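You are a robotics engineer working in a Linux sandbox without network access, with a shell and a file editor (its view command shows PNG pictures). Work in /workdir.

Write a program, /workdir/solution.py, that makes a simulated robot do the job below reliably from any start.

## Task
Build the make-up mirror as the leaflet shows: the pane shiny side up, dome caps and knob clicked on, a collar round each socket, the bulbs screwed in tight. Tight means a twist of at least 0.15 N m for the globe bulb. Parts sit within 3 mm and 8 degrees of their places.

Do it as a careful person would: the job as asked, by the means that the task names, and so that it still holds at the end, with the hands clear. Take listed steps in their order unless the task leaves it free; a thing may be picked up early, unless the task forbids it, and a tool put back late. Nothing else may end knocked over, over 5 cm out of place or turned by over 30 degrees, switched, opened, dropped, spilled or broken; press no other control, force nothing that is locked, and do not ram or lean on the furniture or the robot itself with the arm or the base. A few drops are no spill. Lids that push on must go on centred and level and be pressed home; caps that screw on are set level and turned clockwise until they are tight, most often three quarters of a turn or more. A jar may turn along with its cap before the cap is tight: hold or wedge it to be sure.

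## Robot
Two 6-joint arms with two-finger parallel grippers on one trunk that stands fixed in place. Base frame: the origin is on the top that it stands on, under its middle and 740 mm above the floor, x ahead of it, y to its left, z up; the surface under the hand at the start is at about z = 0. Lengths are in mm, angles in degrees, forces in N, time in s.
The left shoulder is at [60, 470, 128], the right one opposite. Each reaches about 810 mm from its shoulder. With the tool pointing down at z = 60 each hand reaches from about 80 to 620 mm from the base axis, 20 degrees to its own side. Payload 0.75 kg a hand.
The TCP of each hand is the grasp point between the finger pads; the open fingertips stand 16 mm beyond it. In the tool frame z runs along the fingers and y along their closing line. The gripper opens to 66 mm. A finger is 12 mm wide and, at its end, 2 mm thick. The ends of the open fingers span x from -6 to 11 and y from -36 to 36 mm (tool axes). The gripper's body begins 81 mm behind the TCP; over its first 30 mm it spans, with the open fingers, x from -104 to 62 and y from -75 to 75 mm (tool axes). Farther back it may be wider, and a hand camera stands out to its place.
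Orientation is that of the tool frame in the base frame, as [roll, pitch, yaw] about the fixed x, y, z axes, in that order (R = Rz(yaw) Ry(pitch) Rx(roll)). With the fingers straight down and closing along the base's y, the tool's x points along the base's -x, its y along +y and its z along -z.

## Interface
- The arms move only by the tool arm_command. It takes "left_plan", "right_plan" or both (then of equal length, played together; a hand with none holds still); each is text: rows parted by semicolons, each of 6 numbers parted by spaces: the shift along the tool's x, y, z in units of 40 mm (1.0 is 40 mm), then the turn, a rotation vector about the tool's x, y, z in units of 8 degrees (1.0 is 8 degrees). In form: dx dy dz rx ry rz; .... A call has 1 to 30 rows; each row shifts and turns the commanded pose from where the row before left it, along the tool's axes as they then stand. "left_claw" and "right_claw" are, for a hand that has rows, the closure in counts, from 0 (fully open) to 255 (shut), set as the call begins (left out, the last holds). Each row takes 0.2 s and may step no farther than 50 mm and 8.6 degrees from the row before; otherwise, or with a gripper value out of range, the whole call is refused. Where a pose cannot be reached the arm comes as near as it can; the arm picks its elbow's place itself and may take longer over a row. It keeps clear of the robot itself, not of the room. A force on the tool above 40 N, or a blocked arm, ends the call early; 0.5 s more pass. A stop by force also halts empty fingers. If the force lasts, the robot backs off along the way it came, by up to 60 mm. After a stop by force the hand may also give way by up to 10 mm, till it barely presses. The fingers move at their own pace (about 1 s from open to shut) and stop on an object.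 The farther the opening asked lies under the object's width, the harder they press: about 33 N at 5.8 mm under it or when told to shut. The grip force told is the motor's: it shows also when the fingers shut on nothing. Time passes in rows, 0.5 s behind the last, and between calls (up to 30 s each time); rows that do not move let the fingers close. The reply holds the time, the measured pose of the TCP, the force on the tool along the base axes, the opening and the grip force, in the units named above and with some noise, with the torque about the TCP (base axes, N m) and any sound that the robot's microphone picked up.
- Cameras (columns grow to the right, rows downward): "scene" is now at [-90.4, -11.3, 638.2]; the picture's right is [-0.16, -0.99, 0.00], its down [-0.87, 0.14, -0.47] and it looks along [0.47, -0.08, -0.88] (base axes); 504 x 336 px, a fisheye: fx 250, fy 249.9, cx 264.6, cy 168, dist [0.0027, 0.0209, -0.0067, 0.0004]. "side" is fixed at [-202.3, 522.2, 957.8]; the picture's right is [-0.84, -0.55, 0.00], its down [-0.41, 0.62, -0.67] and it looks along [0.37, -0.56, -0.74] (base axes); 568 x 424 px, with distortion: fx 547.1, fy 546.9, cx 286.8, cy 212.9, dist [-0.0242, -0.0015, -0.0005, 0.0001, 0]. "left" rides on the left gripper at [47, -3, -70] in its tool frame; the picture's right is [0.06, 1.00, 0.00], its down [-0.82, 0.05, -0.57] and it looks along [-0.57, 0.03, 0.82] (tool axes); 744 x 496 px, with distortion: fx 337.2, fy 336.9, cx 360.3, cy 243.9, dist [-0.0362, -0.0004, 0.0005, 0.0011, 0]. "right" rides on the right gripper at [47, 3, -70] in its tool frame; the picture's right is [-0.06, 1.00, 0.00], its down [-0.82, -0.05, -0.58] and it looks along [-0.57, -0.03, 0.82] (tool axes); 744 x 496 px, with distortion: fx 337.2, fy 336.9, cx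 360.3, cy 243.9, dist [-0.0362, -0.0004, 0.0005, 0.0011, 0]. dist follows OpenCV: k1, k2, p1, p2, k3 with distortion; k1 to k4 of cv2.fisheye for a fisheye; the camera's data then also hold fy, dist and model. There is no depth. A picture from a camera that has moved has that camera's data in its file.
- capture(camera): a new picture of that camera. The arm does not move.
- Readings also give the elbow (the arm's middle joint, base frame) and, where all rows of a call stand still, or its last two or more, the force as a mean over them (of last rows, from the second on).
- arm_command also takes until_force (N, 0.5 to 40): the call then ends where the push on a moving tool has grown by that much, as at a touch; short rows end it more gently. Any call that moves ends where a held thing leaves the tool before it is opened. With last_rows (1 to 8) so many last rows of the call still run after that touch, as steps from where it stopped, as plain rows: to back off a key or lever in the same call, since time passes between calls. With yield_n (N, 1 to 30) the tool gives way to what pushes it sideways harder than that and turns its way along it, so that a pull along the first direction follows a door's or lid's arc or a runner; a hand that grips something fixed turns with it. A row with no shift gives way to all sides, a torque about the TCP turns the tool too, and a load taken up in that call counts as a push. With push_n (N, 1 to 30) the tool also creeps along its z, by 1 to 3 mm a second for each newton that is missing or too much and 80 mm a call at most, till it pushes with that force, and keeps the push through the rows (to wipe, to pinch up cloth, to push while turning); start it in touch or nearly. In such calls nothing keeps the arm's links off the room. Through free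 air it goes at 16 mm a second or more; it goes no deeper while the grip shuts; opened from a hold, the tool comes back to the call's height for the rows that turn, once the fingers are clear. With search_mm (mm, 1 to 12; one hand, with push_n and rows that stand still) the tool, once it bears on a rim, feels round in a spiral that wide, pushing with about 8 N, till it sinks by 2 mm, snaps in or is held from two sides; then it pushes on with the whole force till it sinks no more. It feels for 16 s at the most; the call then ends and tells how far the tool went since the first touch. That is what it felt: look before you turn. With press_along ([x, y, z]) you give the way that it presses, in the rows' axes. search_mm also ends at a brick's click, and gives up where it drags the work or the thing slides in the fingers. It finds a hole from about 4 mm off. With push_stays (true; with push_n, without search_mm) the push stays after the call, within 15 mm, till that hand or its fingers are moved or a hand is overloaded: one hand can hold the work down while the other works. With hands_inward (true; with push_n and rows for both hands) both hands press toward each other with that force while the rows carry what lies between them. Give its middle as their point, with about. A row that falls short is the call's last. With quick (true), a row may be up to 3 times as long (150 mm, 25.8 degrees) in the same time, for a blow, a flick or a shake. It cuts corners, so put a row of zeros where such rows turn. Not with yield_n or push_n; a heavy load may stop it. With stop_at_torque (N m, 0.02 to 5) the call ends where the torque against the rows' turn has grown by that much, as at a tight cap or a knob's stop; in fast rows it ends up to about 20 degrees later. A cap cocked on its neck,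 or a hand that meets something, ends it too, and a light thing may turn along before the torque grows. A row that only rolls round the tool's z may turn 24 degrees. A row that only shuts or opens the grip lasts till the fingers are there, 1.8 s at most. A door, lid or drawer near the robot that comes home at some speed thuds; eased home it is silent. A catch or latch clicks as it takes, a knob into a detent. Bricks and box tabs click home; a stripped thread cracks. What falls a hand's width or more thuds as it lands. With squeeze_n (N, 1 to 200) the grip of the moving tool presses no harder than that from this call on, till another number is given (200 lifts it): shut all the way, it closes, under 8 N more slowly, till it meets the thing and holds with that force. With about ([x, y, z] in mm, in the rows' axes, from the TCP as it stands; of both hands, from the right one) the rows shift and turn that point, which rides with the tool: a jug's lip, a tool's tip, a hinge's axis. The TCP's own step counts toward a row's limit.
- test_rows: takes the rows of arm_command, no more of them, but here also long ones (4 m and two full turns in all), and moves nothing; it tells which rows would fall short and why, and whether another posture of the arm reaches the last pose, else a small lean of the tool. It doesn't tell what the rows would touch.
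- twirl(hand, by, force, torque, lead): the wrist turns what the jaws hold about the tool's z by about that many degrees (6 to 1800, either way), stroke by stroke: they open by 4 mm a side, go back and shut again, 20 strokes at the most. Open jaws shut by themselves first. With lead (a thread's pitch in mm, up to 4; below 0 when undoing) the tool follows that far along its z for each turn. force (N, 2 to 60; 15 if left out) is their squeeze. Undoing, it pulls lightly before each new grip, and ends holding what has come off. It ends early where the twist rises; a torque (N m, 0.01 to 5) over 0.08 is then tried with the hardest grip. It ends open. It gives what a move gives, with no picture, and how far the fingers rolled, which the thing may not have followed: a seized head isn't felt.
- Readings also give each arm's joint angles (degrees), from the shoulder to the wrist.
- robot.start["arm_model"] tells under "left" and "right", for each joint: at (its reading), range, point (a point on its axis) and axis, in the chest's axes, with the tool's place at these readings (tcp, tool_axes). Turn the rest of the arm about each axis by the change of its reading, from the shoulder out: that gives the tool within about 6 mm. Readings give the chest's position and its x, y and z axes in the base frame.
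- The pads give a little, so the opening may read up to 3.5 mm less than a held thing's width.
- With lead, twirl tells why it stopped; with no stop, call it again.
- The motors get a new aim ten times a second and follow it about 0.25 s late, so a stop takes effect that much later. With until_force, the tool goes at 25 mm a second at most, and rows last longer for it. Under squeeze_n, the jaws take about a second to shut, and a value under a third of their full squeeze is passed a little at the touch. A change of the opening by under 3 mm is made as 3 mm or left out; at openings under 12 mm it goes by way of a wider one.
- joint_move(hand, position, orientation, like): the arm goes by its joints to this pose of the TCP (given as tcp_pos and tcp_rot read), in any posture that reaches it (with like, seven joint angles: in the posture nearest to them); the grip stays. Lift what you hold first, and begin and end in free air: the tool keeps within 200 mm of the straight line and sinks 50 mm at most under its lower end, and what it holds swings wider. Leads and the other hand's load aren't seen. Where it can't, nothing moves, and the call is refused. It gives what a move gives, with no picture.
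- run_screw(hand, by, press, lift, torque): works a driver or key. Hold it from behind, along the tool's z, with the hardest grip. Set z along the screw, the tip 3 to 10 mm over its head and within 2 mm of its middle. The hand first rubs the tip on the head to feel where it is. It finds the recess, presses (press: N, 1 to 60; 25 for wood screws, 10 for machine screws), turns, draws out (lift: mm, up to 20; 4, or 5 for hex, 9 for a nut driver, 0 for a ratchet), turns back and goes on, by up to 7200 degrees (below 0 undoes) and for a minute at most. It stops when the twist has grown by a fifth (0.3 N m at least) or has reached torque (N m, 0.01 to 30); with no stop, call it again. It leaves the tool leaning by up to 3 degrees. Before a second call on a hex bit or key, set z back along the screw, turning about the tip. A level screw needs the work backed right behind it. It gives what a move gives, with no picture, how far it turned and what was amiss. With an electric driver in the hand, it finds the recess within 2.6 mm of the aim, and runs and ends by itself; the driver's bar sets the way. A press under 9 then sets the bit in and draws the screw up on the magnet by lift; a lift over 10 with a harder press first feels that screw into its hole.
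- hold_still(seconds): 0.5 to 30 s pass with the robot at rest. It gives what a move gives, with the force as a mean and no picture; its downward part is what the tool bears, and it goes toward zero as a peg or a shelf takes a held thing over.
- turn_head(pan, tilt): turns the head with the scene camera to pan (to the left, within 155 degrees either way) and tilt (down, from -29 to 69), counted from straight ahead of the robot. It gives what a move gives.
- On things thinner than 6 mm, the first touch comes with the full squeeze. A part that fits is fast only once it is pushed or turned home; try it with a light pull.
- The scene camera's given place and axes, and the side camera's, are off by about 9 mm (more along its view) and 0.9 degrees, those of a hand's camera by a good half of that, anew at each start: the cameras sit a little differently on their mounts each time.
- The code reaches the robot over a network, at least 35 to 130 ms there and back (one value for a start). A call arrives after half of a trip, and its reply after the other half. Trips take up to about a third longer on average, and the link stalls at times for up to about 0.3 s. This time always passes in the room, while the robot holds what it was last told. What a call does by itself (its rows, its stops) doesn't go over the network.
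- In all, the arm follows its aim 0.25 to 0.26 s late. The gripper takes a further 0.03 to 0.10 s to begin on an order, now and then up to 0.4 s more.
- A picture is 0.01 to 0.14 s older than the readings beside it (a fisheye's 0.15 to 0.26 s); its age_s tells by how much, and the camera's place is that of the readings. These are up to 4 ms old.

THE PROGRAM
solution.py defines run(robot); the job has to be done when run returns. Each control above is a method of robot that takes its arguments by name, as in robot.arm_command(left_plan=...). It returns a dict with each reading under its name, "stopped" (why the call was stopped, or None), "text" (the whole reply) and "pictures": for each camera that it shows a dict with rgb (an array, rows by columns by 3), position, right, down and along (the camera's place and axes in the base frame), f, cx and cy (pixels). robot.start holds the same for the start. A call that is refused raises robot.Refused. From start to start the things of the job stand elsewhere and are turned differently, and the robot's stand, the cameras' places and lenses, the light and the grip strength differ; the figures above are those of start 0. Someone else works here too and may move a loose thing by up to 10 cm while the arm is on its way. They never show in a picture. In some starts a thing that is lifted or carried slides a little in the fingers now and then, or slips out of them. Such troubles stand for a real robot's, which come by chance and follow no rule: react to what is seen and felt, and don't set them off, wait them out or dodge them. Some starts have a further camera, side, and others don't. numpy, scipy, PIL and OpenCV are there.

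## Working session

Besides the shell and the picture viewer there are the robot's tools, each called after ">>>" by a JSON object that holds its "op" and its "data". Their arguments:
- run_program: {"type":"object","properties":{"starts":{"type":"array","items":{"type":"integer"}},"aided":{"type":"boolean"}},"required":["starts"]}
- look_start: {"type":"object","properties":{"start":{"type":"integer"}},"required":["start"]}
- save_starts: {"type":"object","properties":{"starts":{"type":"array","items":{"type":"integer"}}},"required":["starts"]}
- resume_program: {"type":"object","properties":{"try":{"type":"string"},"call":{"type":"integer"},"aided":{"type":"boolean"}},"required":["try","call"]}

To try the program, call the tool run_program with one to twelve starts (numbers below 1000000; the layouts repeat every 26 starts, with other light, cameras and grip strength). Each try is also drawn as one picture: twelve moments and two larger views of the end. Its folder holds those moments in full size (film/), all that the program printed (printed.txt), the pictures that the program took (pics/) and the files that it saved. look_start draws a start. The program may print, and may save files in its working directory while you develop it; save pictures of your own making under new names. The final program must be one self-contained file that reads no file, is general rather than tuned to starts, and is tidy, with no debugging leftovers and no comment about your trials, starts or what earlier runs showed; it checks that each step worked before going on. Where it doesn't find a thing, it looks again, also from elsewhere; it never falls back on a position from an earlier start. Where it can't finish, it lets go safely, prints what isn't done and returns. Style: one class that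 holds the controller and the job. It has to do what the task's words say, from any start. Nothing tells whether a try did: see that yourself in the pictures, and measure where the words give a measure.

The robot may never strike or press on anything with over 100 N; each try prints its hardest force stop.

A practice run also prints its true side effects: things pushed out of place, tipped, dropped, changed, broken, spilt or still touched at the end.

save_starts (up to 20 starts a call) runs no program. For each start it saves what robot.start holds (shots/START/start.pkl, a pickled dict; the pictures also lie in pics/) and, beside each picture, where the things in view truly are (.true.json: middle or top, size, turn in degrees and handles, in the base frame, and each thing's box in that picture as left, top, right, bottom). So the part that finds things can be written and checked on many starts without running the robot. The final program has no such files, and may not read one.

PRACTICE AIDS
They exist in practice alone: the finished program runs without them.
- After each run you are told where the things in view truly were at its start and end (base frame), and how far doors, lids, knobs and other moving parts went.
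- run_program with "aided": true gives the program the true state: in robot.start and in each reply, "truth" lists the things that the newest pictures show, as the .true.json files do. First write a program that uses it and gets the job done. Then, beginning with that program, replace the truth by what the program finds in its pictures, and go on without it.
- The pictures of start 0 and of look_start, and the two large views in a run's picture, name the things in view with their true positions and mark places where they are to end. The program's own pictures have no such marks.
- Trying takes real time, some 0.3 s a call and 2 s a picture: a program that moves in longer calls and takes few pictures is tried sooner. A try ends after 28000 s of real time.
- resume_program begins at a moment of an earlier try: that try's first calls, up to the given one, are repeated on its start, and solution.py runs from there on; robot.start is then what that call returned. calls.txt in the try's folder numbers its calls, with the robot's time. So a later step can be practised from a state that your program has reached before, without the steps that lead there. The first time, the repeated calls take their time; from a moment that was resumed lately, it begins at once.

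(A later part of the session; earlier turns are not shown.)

View /workdir/tmp/a.png

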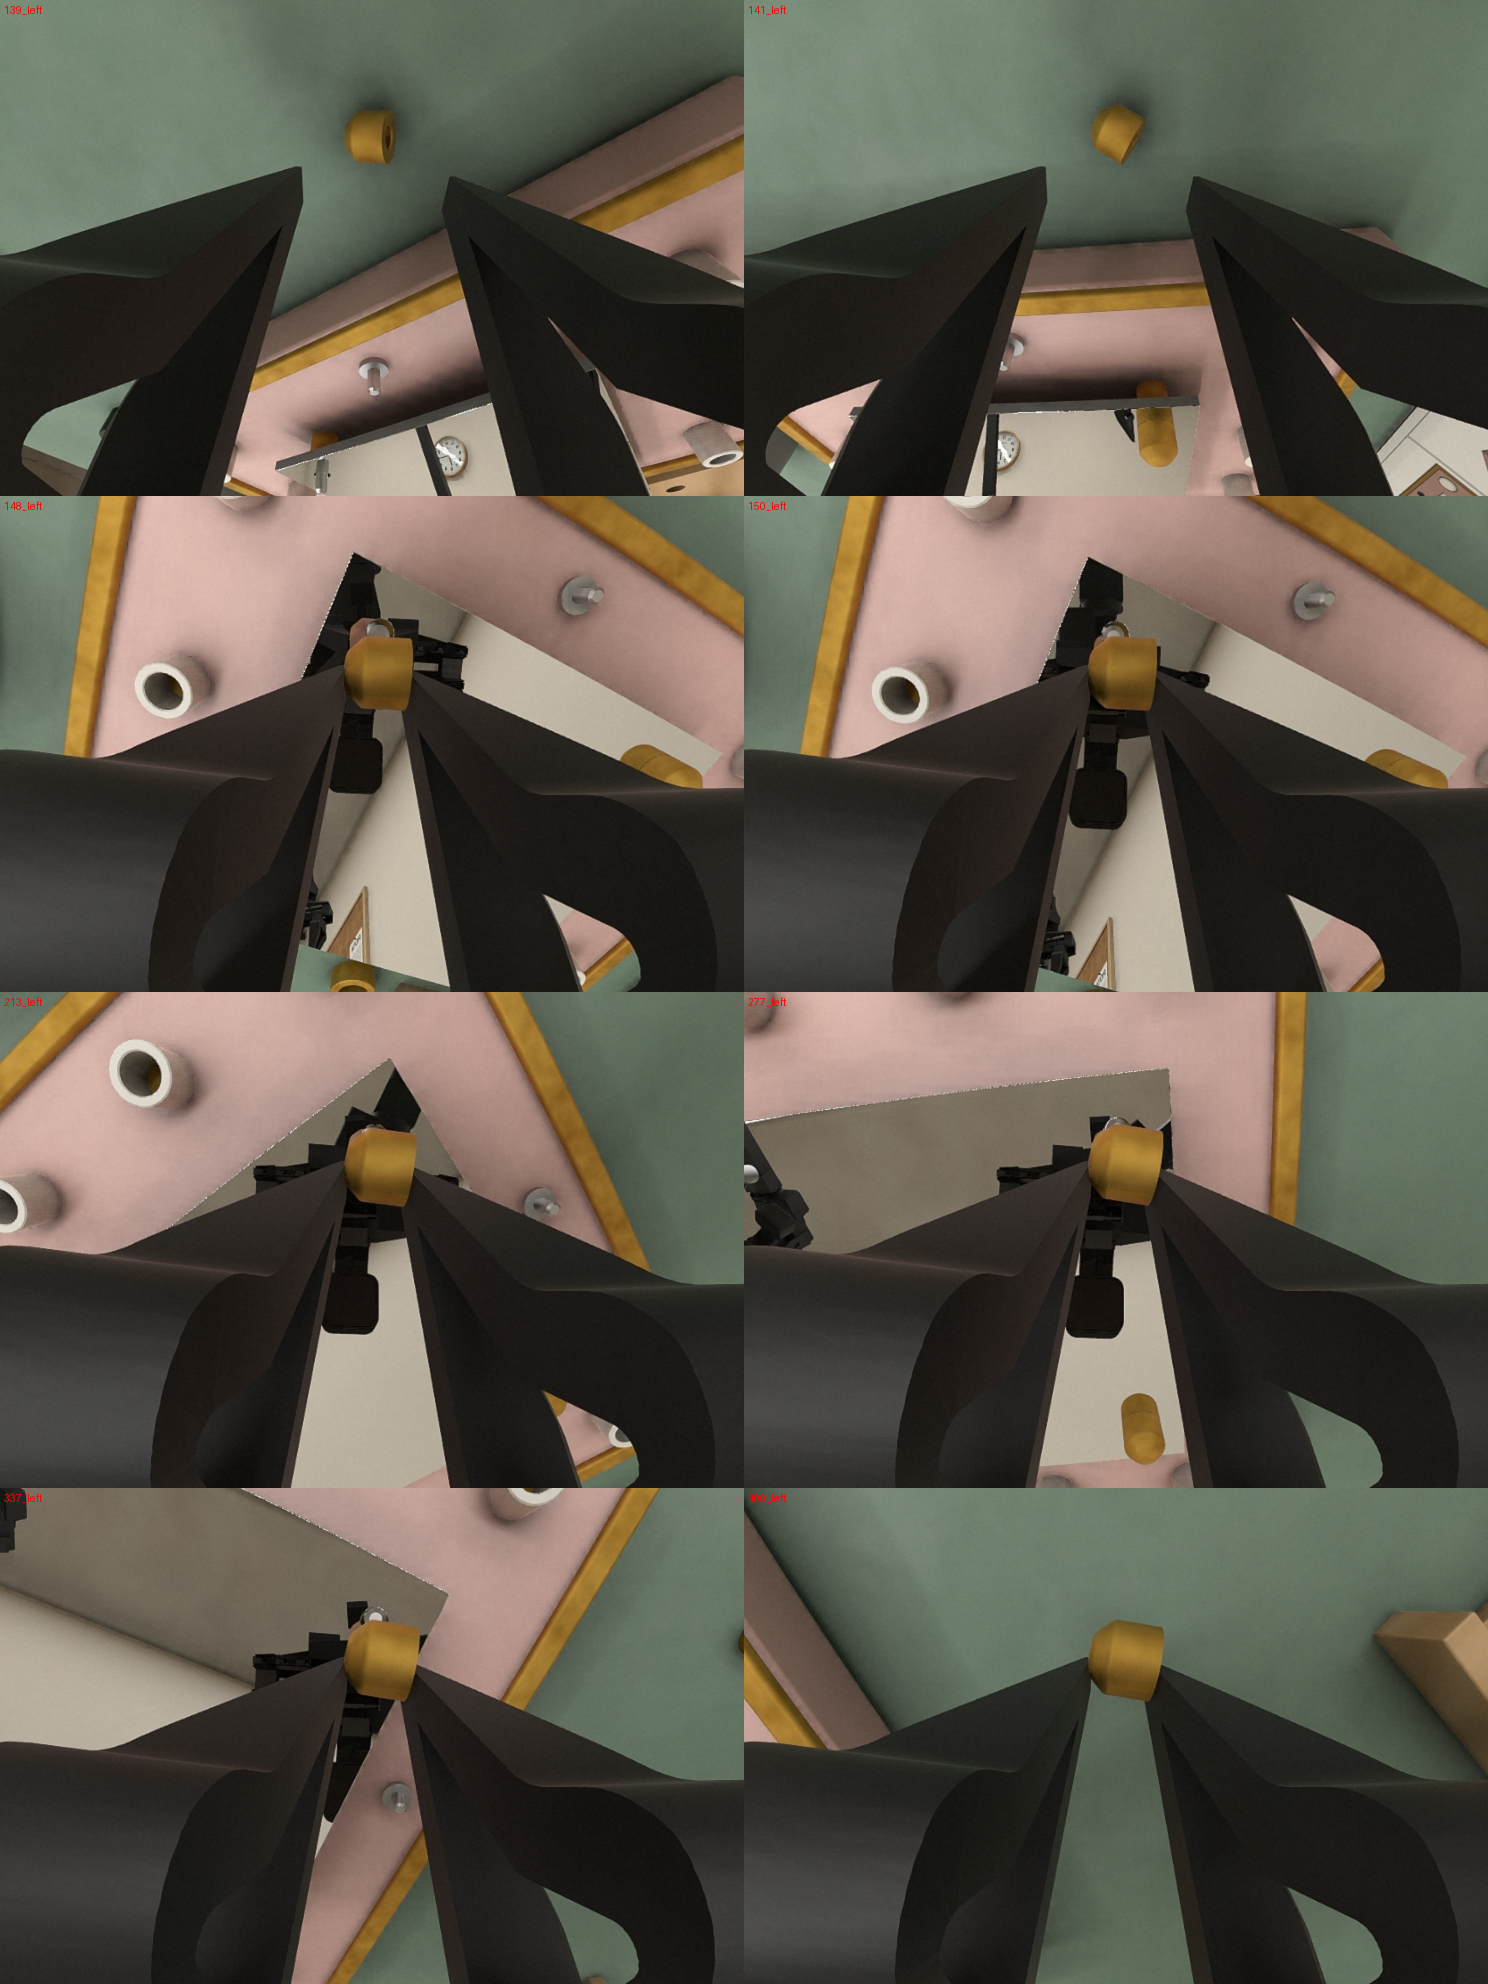

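```bash
cd /workdir; cat src/d_seeing.py
```

```text
    # ---- Looking ----

    def capture(self, camera):
        picture = self.robot.capture(camera=camera)["pictures"][camera]
        if camera not in self.casts:
            self.casts[camera] = colour_cast(picture)
        return make_view(picture, self.casts[camera], camera_pose(picture))

    def look(self, arm, margin=2):
        """A view from a hand's camera at its true pose, with the fingers marked as hiding what lies behind."""
        view = self.capture(arm.name)
        view.tool = self.tool(arm)
        view.pose = view.tool @ arm.mount
        for piece in finger_pieces(arm.width):
            paint(view, view.hidden, carry(view.tool, piece), margin)
        return view

    @staticmethod
    def hiding(view, bodies, margin=2):
        """The same view, with these bodies hiding what lies behind them too."""
        masked = Record(**vars(view))
        masked.hidden = view.hidden.copy()
        for points in bodies:
            paint(view, masked.hidden, points, margin)
        return masked

    def view_options(self, arm, point, distances, downward):
        """Free joint angles at which the camera sees a point, clear of the fingers, about this steeply."""
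        aim, tilts = spin(0, 20) @ (0, 0, 1), 75 - np.array(downward)
        options = [tool_poses(point, carry(arm.mount, aim * distance), range(0, 360, 15), tilts)[0]
                   for distance in distances]
        q = self.joints(arm, np.concatenate(options))
        q = q[~np.isnan(q).any(1)]
        blocks = self.obstacles() + self.arm_blocks(self.other(arm))
        return q[self.gaps(arm, q, blocks, OPEN_WIDTH, arm.held).min(1) > 30] if len(q) else q

    def look_at(self, arm, point, distance, downward=(90, 80, 70, 60, 50, 40), turn=None):
        """Look at a point as steeply as the arm can, with the wrist about as it is or turned to `turn`."""
        near = arm.q if turn is None else np.r_[arm.q[:5], turn]
        for angle in downward:
            q = self.view_options(arm, point, [distance], [angle])
            if len(q):
                cost = self.effort(near, q) + self.unease(self.tool(arm, q))
                self.travel(arm, q[cost.argmin()], OPEN_WIDTH if arm.held is None else None)
                return self.look(arm)
        raise RuntimeError("the %s camera cannot be brought to look at %s" % (arm.name, np.round(point)))

    def find_frame(self, view):
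        """Search a scene view for the frame; the standoffs, or its last pose, tell which way round it lies."""
        found, score = search_from_above(view, view.masks["pink"], BOARD_TOP, BOARD_HALF, range(-90, 90, 3))
        if score < 0.35:
            return None
        ways = [found, found @ pose(spin(2, 180))]
        if self.frame is not None:
            return max(ways, key=lambda M: M[:3, 0] @ self.frame[:3, 0])
        ways = [fit(view, partial(frame_traces, bare=False), M, (10, 10, 0, 0, 0, 3), (4, 3, 2)).pose for M in ways]
        dots = np.vstack([ring(4, np.r_[stud, 42], 6) for stud in STUDS])
        return min(ways, key=lambda M: sample(view.masks["pink"], project(view, dots, M)[None]).mean())

    def find_large_things(self):
        """Find the frame, the leaflet, the rack and the pane with the scene camera."""
        for pan, tilt in (0, 58), (-25, 55), (25, 55), (0, 45), (0, 68):
            self.read(self.robot.turn_head(pan=pan, tilt=tilt))
            view = self.capture("scene")
            frame = self.find_frame(view)
            if frame is not None:
                break
        else:
            raise RuntimeError("the frame is not to be seen")
        self.frame = frame
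        view = self.hiding(view, map(block_points, self.frame_blocks()[:1] + self.base_blocks()), 1)
        other, wood = 1 - 2 * view.masks["green"], view.masks["wood"] - view.masks["green"]
        spread, reaches = (15, 15, 0, 0, 0, 4), (6, 4, 3, 2, 2)
        self.leaflet = fit(view, leaflet_traces, self.find_leaflet(view, other), spread, reaches).pose
        view = self.hiding(view, [carry(self.leaflet, leaflet_face([-1, 1], [0, LEAFLET_TOP]))], 1)
        rack, score = search_from_above(view, wood, RACK_TOP, RACK_HALF, range(-90, 90, 5))
        self.rack = fit(view, rack_traces, rack, spread, reaches).pose if score > 0.7 else None
        view = self.hiding(view, map(block_points, self.rack_blocks()), 1)
        pane, score = search_from_above(view, other, REST_TOP + PANE_THICKNESS, PANE_HALF, range(-90, 90, 4))
        self.pane = self.rest = lifted(pane, REST_TOP) if score > 0.8 else None

    @staticmethod
    def find_leaflet(view, other):
        """The pose of the leaflet's foot: a leaning sheet with the table beside it and in front of it."""
        other = cv2.GaussianBlur(other * (view.hidden == 0), (0, 0), 1)
        heights, foot = [15, 40, 65, 90], np.linspace(-0.9, 0.9, 8)
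        inside = np.vstack([leaflet_face([-0.95, 0.95], heights), leaflet_face(foot, [15])])
        outside = np.vstack([leaflet_face([-1.05, 1.05], heights), leaflet_face(foot, [-4])])
        x, y, yaw = all_of(range(400, 680, 7), range(-400, 400, 7), range(-8, 9, 4))
        poses = pose(spin(2, yaw), np.c_[x, y, 0 * x])
        score = (sample(other, project(view, inside, poses)) - sample(other, project(view, outside, poses))).mean(1)
        return poses[score.argmax()]

    def fit_frame(self, view, start, spread, reaches, bodies=()):
        """Fit the frame to a hand camera's view, leaving out what the pane, the bulbs and these bodies hide."""
        bodies = list(bodies) + [block_points(obstacle) for obstacle in self.pane_blocks()]
        bodies += self.fitted_bodies(view, [BULB])
        return fit(self.hiding(view, bodies), partial(frame_traces, bare=not self.pane_fitted), start, spread, reaches)

    def sight_frame(self, view):
        """Fit the frame to a view in which it may lie far from where it is expected."""
        moved = search_from_above(view, view.masks["pink"] - view.masks["green"], BOARD_TOP, BOARD_HALF,
                                  bearing(self.frame[:3, 0]) + np.arange(-45, 46, 5))[0]
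        starts = search_frame(view, self.frame, (15,) * 3 + (4,) * 3), search_frame(view, moved, (12,) * 3 + (2.5,) * 3)
        return best_fit([self.fit_frame(view, start, (30, 30, 30, 6, 6, 6), (12, 8, 5, 3, 2, 2)) for start in starts])

    def measure_frame(self, view, bodies=()):
        """The frame's pose as this view has it, if it shows enough of it. The pose that is kept follows."""
        seen = self.fit_frame(view, self.frame, (1.5, 1.5, 0.6, 0.15, 0.15, 0.4), (12, 7, 4, 2, 2), bodies)
        if seen.count > 14 and seen.share > 0.5 and (seen.count > 120 or norm((seen.pose - self.frame)[:2, 3]) < 6):
            self.place_frame(seen.pose)
            return seen.pose
        if seen.visible > 45:
            self.frame_in_doubt = True
            raise RuntimeError("the frame is not where it was")
        return self.frame

    def find_frame_again(self, arm):
        self.park(self.other(arm))
        seen = self.sight_frame(self.look_at(arm, self.on_frame((0, 0), BOARD_TOP), 380))
        if seen.count < 80 or seen.share < 0.55:
            raise RuntimeError("the frame is not to be seen")
        self.place_frame(seen.pose)
        self.frame_in_doubt = False

    def place_frame(self, M):
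        self.frame = flat(M)
        if self.pane_fitted:
            self.pane = self.frame @ shift(*PANE_SEAT, STANDOFF_TOP)

    @staticmethod
    def bodies(view, kind, M):
        return [carry(M, piece) for piece in part_pieces(view, M, kind)]

    def fitted_bodies(self, view, kinds):
        parts = [part for part in self.fitted for kind in kinds if part.kind is kind]
        return [body for part in parts for body in self.bodies(view, part.kind, self.seat_pose(part))]

    # ---- Calibration ----

    def calibrate(self, arm):
        """Fit the arm's shoulder, joint zeros and camera mount to pictures of the frame and of its own fingertips."""
        middle = self.on_frame((0, 0), BOARD_TOP)
        options = self.view_options(arm, middle, (290, 350, 410), range(50, 100, 8))
        options = options[self.tool(arm, options)[:, 2, 3] > 170]
        chosen = [options[self.effort(arm.q, options).argmin()]]
        while len(chosen) < 12:
            apart = norm((options[:, None] - np.array(chosen)) * (3, 2.5, 2, 1, 1.2, 0.5), axis=2)
            chosen.append(options[apart.min(1).argmax()])
        first = sorted(chosen[:6], key=lambda q: q[5] * np.sign(np.mean(np.array(chosen[:6])[:, 5]) - arm.q[5]))
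        shots, brightest = [], 0
        for q in first + chosen[6:]:
            try:
                self.travel(arm, q, OPEN_WIDTH)
            except RuntimeError as trouble:
                print(trouble)
            view = self.look(arm, margin=30)
            brightest = np.maximum(brightest, view.image.mean(2))
            seen = self.sight_frame(view)
            if seen.count > 150 and seen.share > 0.75:
                shots.append((arm.q, self.frame @ inv(seen.pose) @ view.pose))
                corners = finger_corners(brightest) if len(shots) >= 6 else None
                if self.adjust(arm, shots, view, corners) and corners is not None:
                    arm.calibrated = True
                    return
        raise RuntimeError("the %s arm could not be calibrated" % arm.name)

    def adjust(self, arm, shots, view, corners):
        """Set the arm's model from (joint readings, true camera pose) pairs; true if it explains them."""
        q, cameras = (np.array(column) for column in zip(*shots))
        spread = np.array([12, 12, 3, 1, 1, 1.5] + [3] * 5 + [3, 3, 5, 0.5, 0.5, 0.5])

        def misfit(x):
            x = x * spread
            arm.base, arm.offset = arm.shoulder @ twist(x[:6]), np.r_[0, x[6:11]]
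            arm.mount = arm.read_mount @ twist(x[11:])
            off = untwist(inv(self.tool(arm, q)) @ cameras @ inv(arm.mount)) * (2.5, 2.5, 2.5, 14, 14, 14)
            tips = [] if corners is None else 3 * (pixels(view, carry(inv(arm.mount), FINGER_CORNERS)) - corners)
            return np.r_[off.ravel(), np.ravel(tips)]

        x = solve(misfit, np.zeros(len(spread)), 3)
        x = solve(misfit, x, 4, scale=np.where(np.arange(len(misfit(x))) < 6 * len(q), 3, np.inf))
        off = abs(misfit(x))
        explained = off[:6 * len(q)].reshape(-1, 6).max(1) < 5
        return explained.sum() >= max(6, len(q) - 2) and off[6 * len(q):].max(initial=0) < 6 and abs(x[:2]).max() < 4

    # ---- Finding the loose parts ----

    def observe(self, view, anywhere=False):
        """Bring what is known of the loose things up to date with a hand camera's view.

        Parts are looked for on the table and in the rack; with `anywhere`, missing ones also on the frame and the pane.
        """
        self.rack = self.follow(view, rack_traces, self.rack)
        self.leaflet = self.follow(view, leaflet_traces, self.leaflet)
        if self.pane_fitted:
            self.rest = self.follow(view, rest_traces, self.rest)
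        low, high = (carry(self.leaflet, leaflet_face([-1, 1], z)) for z in ([0, 70], [70, 160, LEAFLET_TOP]))
        robot = map(block_points, self.base_blocks() + self.mast_blocks())
        for_bulbs = self.hiding(view, [high, *robot, *self.fitted_bodies(view, [BULB])])
        everywhere = self.hiding(for_bulbs, [low, *self.fitted_bodies(view, (CAP, KNOB, COLLAR))])
        off_pane = self.hiding(everywhere, map(block_points, self.pane_blocks()))
        found = self.spot_bulbs(off_pane)
        bulbs = [body for bulb in found for body in self.bodies(view, BULB, bulb.pose)]
        table = self.hiding(off_pane, [*bulbs, *map(block_points, self.frame_blocks() + self.rack_blocks())])
        found += self.spot_small_parts(table, filter(self.open_seats, (COLLAR, CAP, KNOB)))
        for part in list(self.loose):
            middle = project(view, ring(part.kind.radius * 0.75, self.middle(part), 12))
            exposed = in_view(off_pane if part.kind is BULB else table, middle).all()
            near = self.range_of(view, part.pose) < 450
            gone = exposed and near and sample(view.masks[part.kind.colour], middle[None]).mean() < 0.1
            if gone or not self.open_seats(part.kind):
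                self.forget(part)
        for new in found:
            self.remember(view, new)
        if anywhere:
            border = self.hiding(everywhere, bulbs + [block_points(edge) for edge in self.frame_blocks()[1:5]], 0)
            for kind in self.missing():
                found = self.spot_bulbs(for_bulbs, True) if kind is BULB else self.spot_small_parts(border, [kind])
                for new in sorted(found, key=lambda seen: -seen.whole):
                    if self.lacks(kind):
                        self.remember(view, new)

    def remember(self, view, new):
        """Keep the sighting of a part, unless a much better one of that place is known.

        A part that sits in its seat may be fast there, so it does not count as loose.
        """
        kind, middle = new.kind, self.middle(new)
        same = [part for part in self.loose if norm(self.middle(part) - middle) < kind.radius + 12]
        for old in same:
            if old.kind is kind is not BULB and old.pose[:3, 2] @ new.pose[:3, 2] < -0.7:
                as_before = pose(at=middle - self.middle(old)) @ old.pose
                again = self.fit_part(view, kind, as_before, (3, 3, 1, 0, 0, 5), pose(at=middle))
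                new = again if again.share > new.share - 0.08 else new
        new = self.righted(view, new, (3, 3, 1, 0, 0, 5), pose(at=middle))
        x, y, height = carry(inv(self.frame), new.pose[:3, 3])
        for seat in self.open_seats(kind) if lean_of(new.pose) < 15 and height < kind.engaged + 3 else []:
            if norm(kind.seats[seat] - (x, y)) < kind.radius / 2:
                self.note_fitted(kind, seat, height)
                return
        new.doubt = self.range_of(view, new.pose) / new.whole ** 2
        if all(new.doubt < max(part.doubt, 400) for part in same):
            self.loose = [part for part in self.loose if all(part is not old for old in same)] + [new]

    def righted(self, view, seen, spread, pivot):
        """A cap or the knob has much the same outline end for end: take the way round that the dark bore tells."""
        kind, facing = seen.kind, unit(view.pose[:3, 3] - self.middle(seen)) @ seen.pose[:3, 2]
        if kind is COLLAR or kind is BULB or abs(facing) < 0.55 or self.range_of(view, seen.pose) > 300:
            return seen
        turned = self.fit_part(view, kind, seen.pose @ pose(spin(1, 180), (0, 0, kind.height)), spread, pivot)
        bore_first, top_first = (turned, seen) if facing > 0 else (seen, turned)
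        middles = np.array([[(x, y, 0)] for x in range(-3, 4) for y in range(-3, 4)])
        inside, around = (project(view, middles + ring(radius, (0, 0, 0), 12), bore_first.pose) for radius in (2, 5.5))
        shade = (sample(view.masks["bright"], inside) / sample(view.masks["bright"], around)).max(1).min()
        chosen = bore_first if shade < 0.87 else top_first
        return chosen if chosen.share > 0.55 and in_view(view, inside.reshape(-1, 2)).all() else seen

    def forget(self, part):
        self.loose = [other for other in self.loose if other is not part]

    @staticmethod
    def follow(view, traces_of, M):
        """A better pose of the rack, the rest or the leaflet, if the view shows it well."""
        if M is None or carry(inv(view.pose), M[:3, 3])[2] < 80:
            return M
        seen = fit(view, traces_of, M, (5, 5, 0, 0, 0, 1), (14, 9, 5, 3, 2))
        return seen.pose if seen.share > 0.8 and seen.count > (20 if norm((seen.pose - M)[:3, 3]) < 5 else 35) else M

    @staticmethod
    def middle(part):
        return centre(part.kind, part.pose)

    @staticmethod
    def range_of(view, M):
        return norm(M[:3, 3] - view.pose[:3, 3])

    def resting_points(self, view, pixel, height):
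        """The points that a pixel may show, if they are this high over the table or over something on it."""
        ray, points = sight(view, pixel), []
        for level in (0, RACK_TOP, BOARD_TOP, SOCKET_TOP, STANDOFF_TOP + PANE_THICKNESS) if ray[2] < -0.45 else []:
            point = view.pose[:3, 3] + ray * (level + height - view.pose[2, 3]) / ray[2]
            if -90 < point[0] < 780 and abs(point[1]) < 820 and level in self.ground(point):
                points.append(point)
        return points

    def spot_small_parts(self, view, kinds):
        found = []
        for kind in kinds:
            colour = "grey" if kind is KNOB else kind.colour  # the knob's top may mirror the light
            mask = ((view.masks[colour] > 0.5) & (view.hidden == 0)).astype(np.uint8)
            mask = cv2.morphologyEx(mask, cv2.MORPH_OPEN, np.ones((3, 3), np.uint8))
            for outline in cv2.findContours(mask, cv2.RETR_EXTERNAL, cv2.CHAIN_APPROX_SIMPLE)[0]:
                blob, tries = cv2.moments(cv2.convexHull(outline)), []
                if blob["m00"] < 50:
                    continue
                pixel = blob["m10"] / blob["m00"], blob["m01"] / blob["m00"]
                for point in self.resting_points(view, pixel, kind.height / 2):
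                    M = pose(at=point - (0, 0, kind.height / 2))
                    hull = cv2.convexHull(project(view, part_pieces(view, M, kind)[0], M).astype(np.float32))
                    if 0.45 < blob["m00"] / cv2.contourArea(hull) < (1.5 if point[2] < STANDOFF_TOP else 2.2):
                        tries.append(self.fit_resting(view, kind, point))
                seen = best_fit(tries)
                if seen.share > 0.7 and seen.whole > 0.5 and not (kind is KNOB and self.is_bore(view, seen)):
                    found.append(seen)
        return found

    @staticmethod
    def is_bore(view, knob):
        """Whether what looks like the knob has gold all round it, and so is the dark inside of a collar."""
        outline = project(view, body_traces(view, knob.pose, KNOB)[0][0], knob.pose)
        return sample(view.masks["gold"], (1.2 * outline - 0.2 * outline.mean(0))[None]).mean() > 0.5

    def fit_part(self, view, kind, start, spread, pivot=None):
        reach = np.clip(1400 / self.range_of(view, start), 3, 12)
        seen = fit(view, partial(part_traces, kind=kind), start, spread, (reach, reach * 0.6, 3, 2), pivot)
        seen.kind = kind
        return seen

    def fit_resting(self, view, kind, middle):
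        """Fit a small part whose middle would be here if it stood upright; it may have fallen on its side or top."""
        centring = shift(0, 0, -kind.height / 2)
        upright = self.fit_part(view, kind, pose(at=middle) @ centring, (6, 6, 1, 0, 0, 0))
        if upright.share > (0.72 if kind is COLLAR else 0.88):
            return upright
        raised = middle + (0, 0, kind.radius - kind.height / 2)
        ways = [pose(spin(2, yaw) @ spin(1, 90), raised) @ centring for yaw in range(0, 360, 20)]
        tries = [self.fit_part(view, kind, start, (6, 6, 1, 0, 0, 10), pose(at=raised)) for start in ways]
        if kind is CAP:
            tries.append(self.fit_part(view, kind, pose(spin(1, 180), middle) @ centring, (6, 6, 1, 0, 0, 0)))
        tipped = best_fit(tries)
        return tipped if tipped.share > max(upright.share + 0.15, 0.8) else upright

    def spot_bulbs(self, view, anywhere=False):
        white = ((view.masks["white"] > 0.5) & (view.hidden == 0)).astype(np.uint8)
        depth = cv2.distanceTransform(np.pad(white, 1), cv2.DIST_L2, 5)[1:-1, 1:-1]
        peaks = (depth > 7) & (depth >= cv2.dilate(depth, np.ones((15, 15), np.uint8)))
        found = []
        for row, column in sorted(zip(*np.nonzero(peaks)), key=lambda peak: -depth[peak])[:40]:
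            points = self.resting_points(view, (column, row), BULB.radius)
            points += [point for point in self.resting_points(view, (column, row), 45) if point[2] > 45]
            globes = []
            for point in points:
                size = BULB.radius * view.focal[0] / carry(inv(view.pose), point)[2]
                new = all(norm(point - bulb.pose[:3, 3]) > 35 for bulb in found)
                if new and 0.7 < depth[row, column] / size < 1.25 and (anywhere or max(self.ground(point)) < BOARD_TOP):
                    reaches = size / 3 + 2, size / 6 + 2, 3, 2
                    globes.append(fit(view, body_traces, pose(at=point), (10, 10, 10, 0, 0, 0), reaches))
            globe = best_fit(globes)
            if globe.share > 0.45 and globe.whole > 0.28:
                seen = self.fit_bulb(view, globe.pose[:3, 3])
                clear = seen.share > (0.6 if globe.whole > 0.4 and globe.share > 0.5 else 0.78) and seen.whole > 0.45
                if clear and all(norm((seen.pose - bulb.pose)[:3, 3]) > 35 for bulb in found):
                    found.append(seen)
        return found

    def fit_bulb(self, view, middle):
        """Fit a bulb about a globe: it lies, rests on something, stands in the rack, or stands or leans in a socket."""
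        background = view.masks["green"] + view.masks["pink"]
        bulb = np.maximum(2 * view.masks["white"] - 1, -background - 0.2) * (view.hidden == 0)
        ray, ground, tries = unit(middle - view.pose[:3, 3]), self.ground(middle)[0], []
        doubt = 0.1 * norm(middle - view.pose[:3, 3]) + 5
        start = self.in_socket(middle)
        if lean_of(start) < 35 and norm(start[:3, 3] - middle) < doubt:
            tries.append(self.fit_part(view, BULB, start, (4, 4, 2, 2, 2, 0), start))
        rests = [(level + BULB.radius, lean) for level in {0, ground} for lean in (LYING_LEAN, 100)]
        for height, lean in rests + [(RACK_TOP + 42, 0)] * (ground == RACK_TOP):
            point = middle + ray * (height - middle[2]) / ray[2]
            if norm(point - middle) < doubt:
                ways = [pose(spin(2, yaw) @ spin(1, lean), point) for yaw in range(0, 360 if lean else 1, 15)]
                start = max(ways, key=lambda M: overlap(view, M, BULB, bulb))
                ways = [pose(spin(2, yaw) @ start[:3, :3], point) for yaw in (0, -5, 5)]
                start = max(ways, key=lambda M: overlap(view, M, BULB, bulb))
                tries.append(self.fit_part(view, BULB, start, (4, 4, 2, 12, 4, 0), start))
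                tries[-1].count *= 0.9 if lean > 90 else 1
        return best_fit(tries)

    def in_socket(self, middle):
        """The pose of a bulb that has its base in the nearest socket and its globe toward this point."""
        feet = np.array([self.on_frame(socket, SOCKET_TOP - THREAD_LENGTH) for socket in SOCKETS])
        foot = feet[norm(feet - middle, axis=1).argmin()]
        return pose(turn_onto(np.array([0, 0, 1]), unit(middle - foot)), foot) @ shift(0, 0, BULB_LENGTH)

    def lying_about(self, kind):
        return [part for part in self.loose if part.kind is kind]

    def lacks(self, kind):
        """Whether fewer parts of a kind are known than the mirror needs."""
        known = self.loose + self.fitted + [arm.held for arm in self.arms if arm.held]
        return sum(part.kind is kind for part in known) < len(kind.seats)

    def missing(self):
        return [kind for kind in KINDS if self.lacks(kind)]

    def survey(self, arm, anywhere=False, turn=None):
        """Look over this arm's half of the table, until all parts are known."""
        for x, y in (620, 330), (450, 450), (270, 520), (230, 250), (60, 200), (150, -40), (520, 60), (80, 640):
            if self.missing():
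                self.glance(arm, np.array([x, y * arm.side, 0]), 400 if turn is None else 330, anywhere, turn)

    def look_closer(self, parts):
        for part in parts:
            self.glance(self.nearest_arm(part.pose[:3, 3]), self.middle(part), 220)

    def glance(self, arm, point, distance, anywhere=False, turn=None):
        try:
            self.park(self.other(arm))
            self.observe(self.look_at(arm, point, distance, turn=turn), anywhere)
        except RuntimeError as trouble:
            print(trouble)
```

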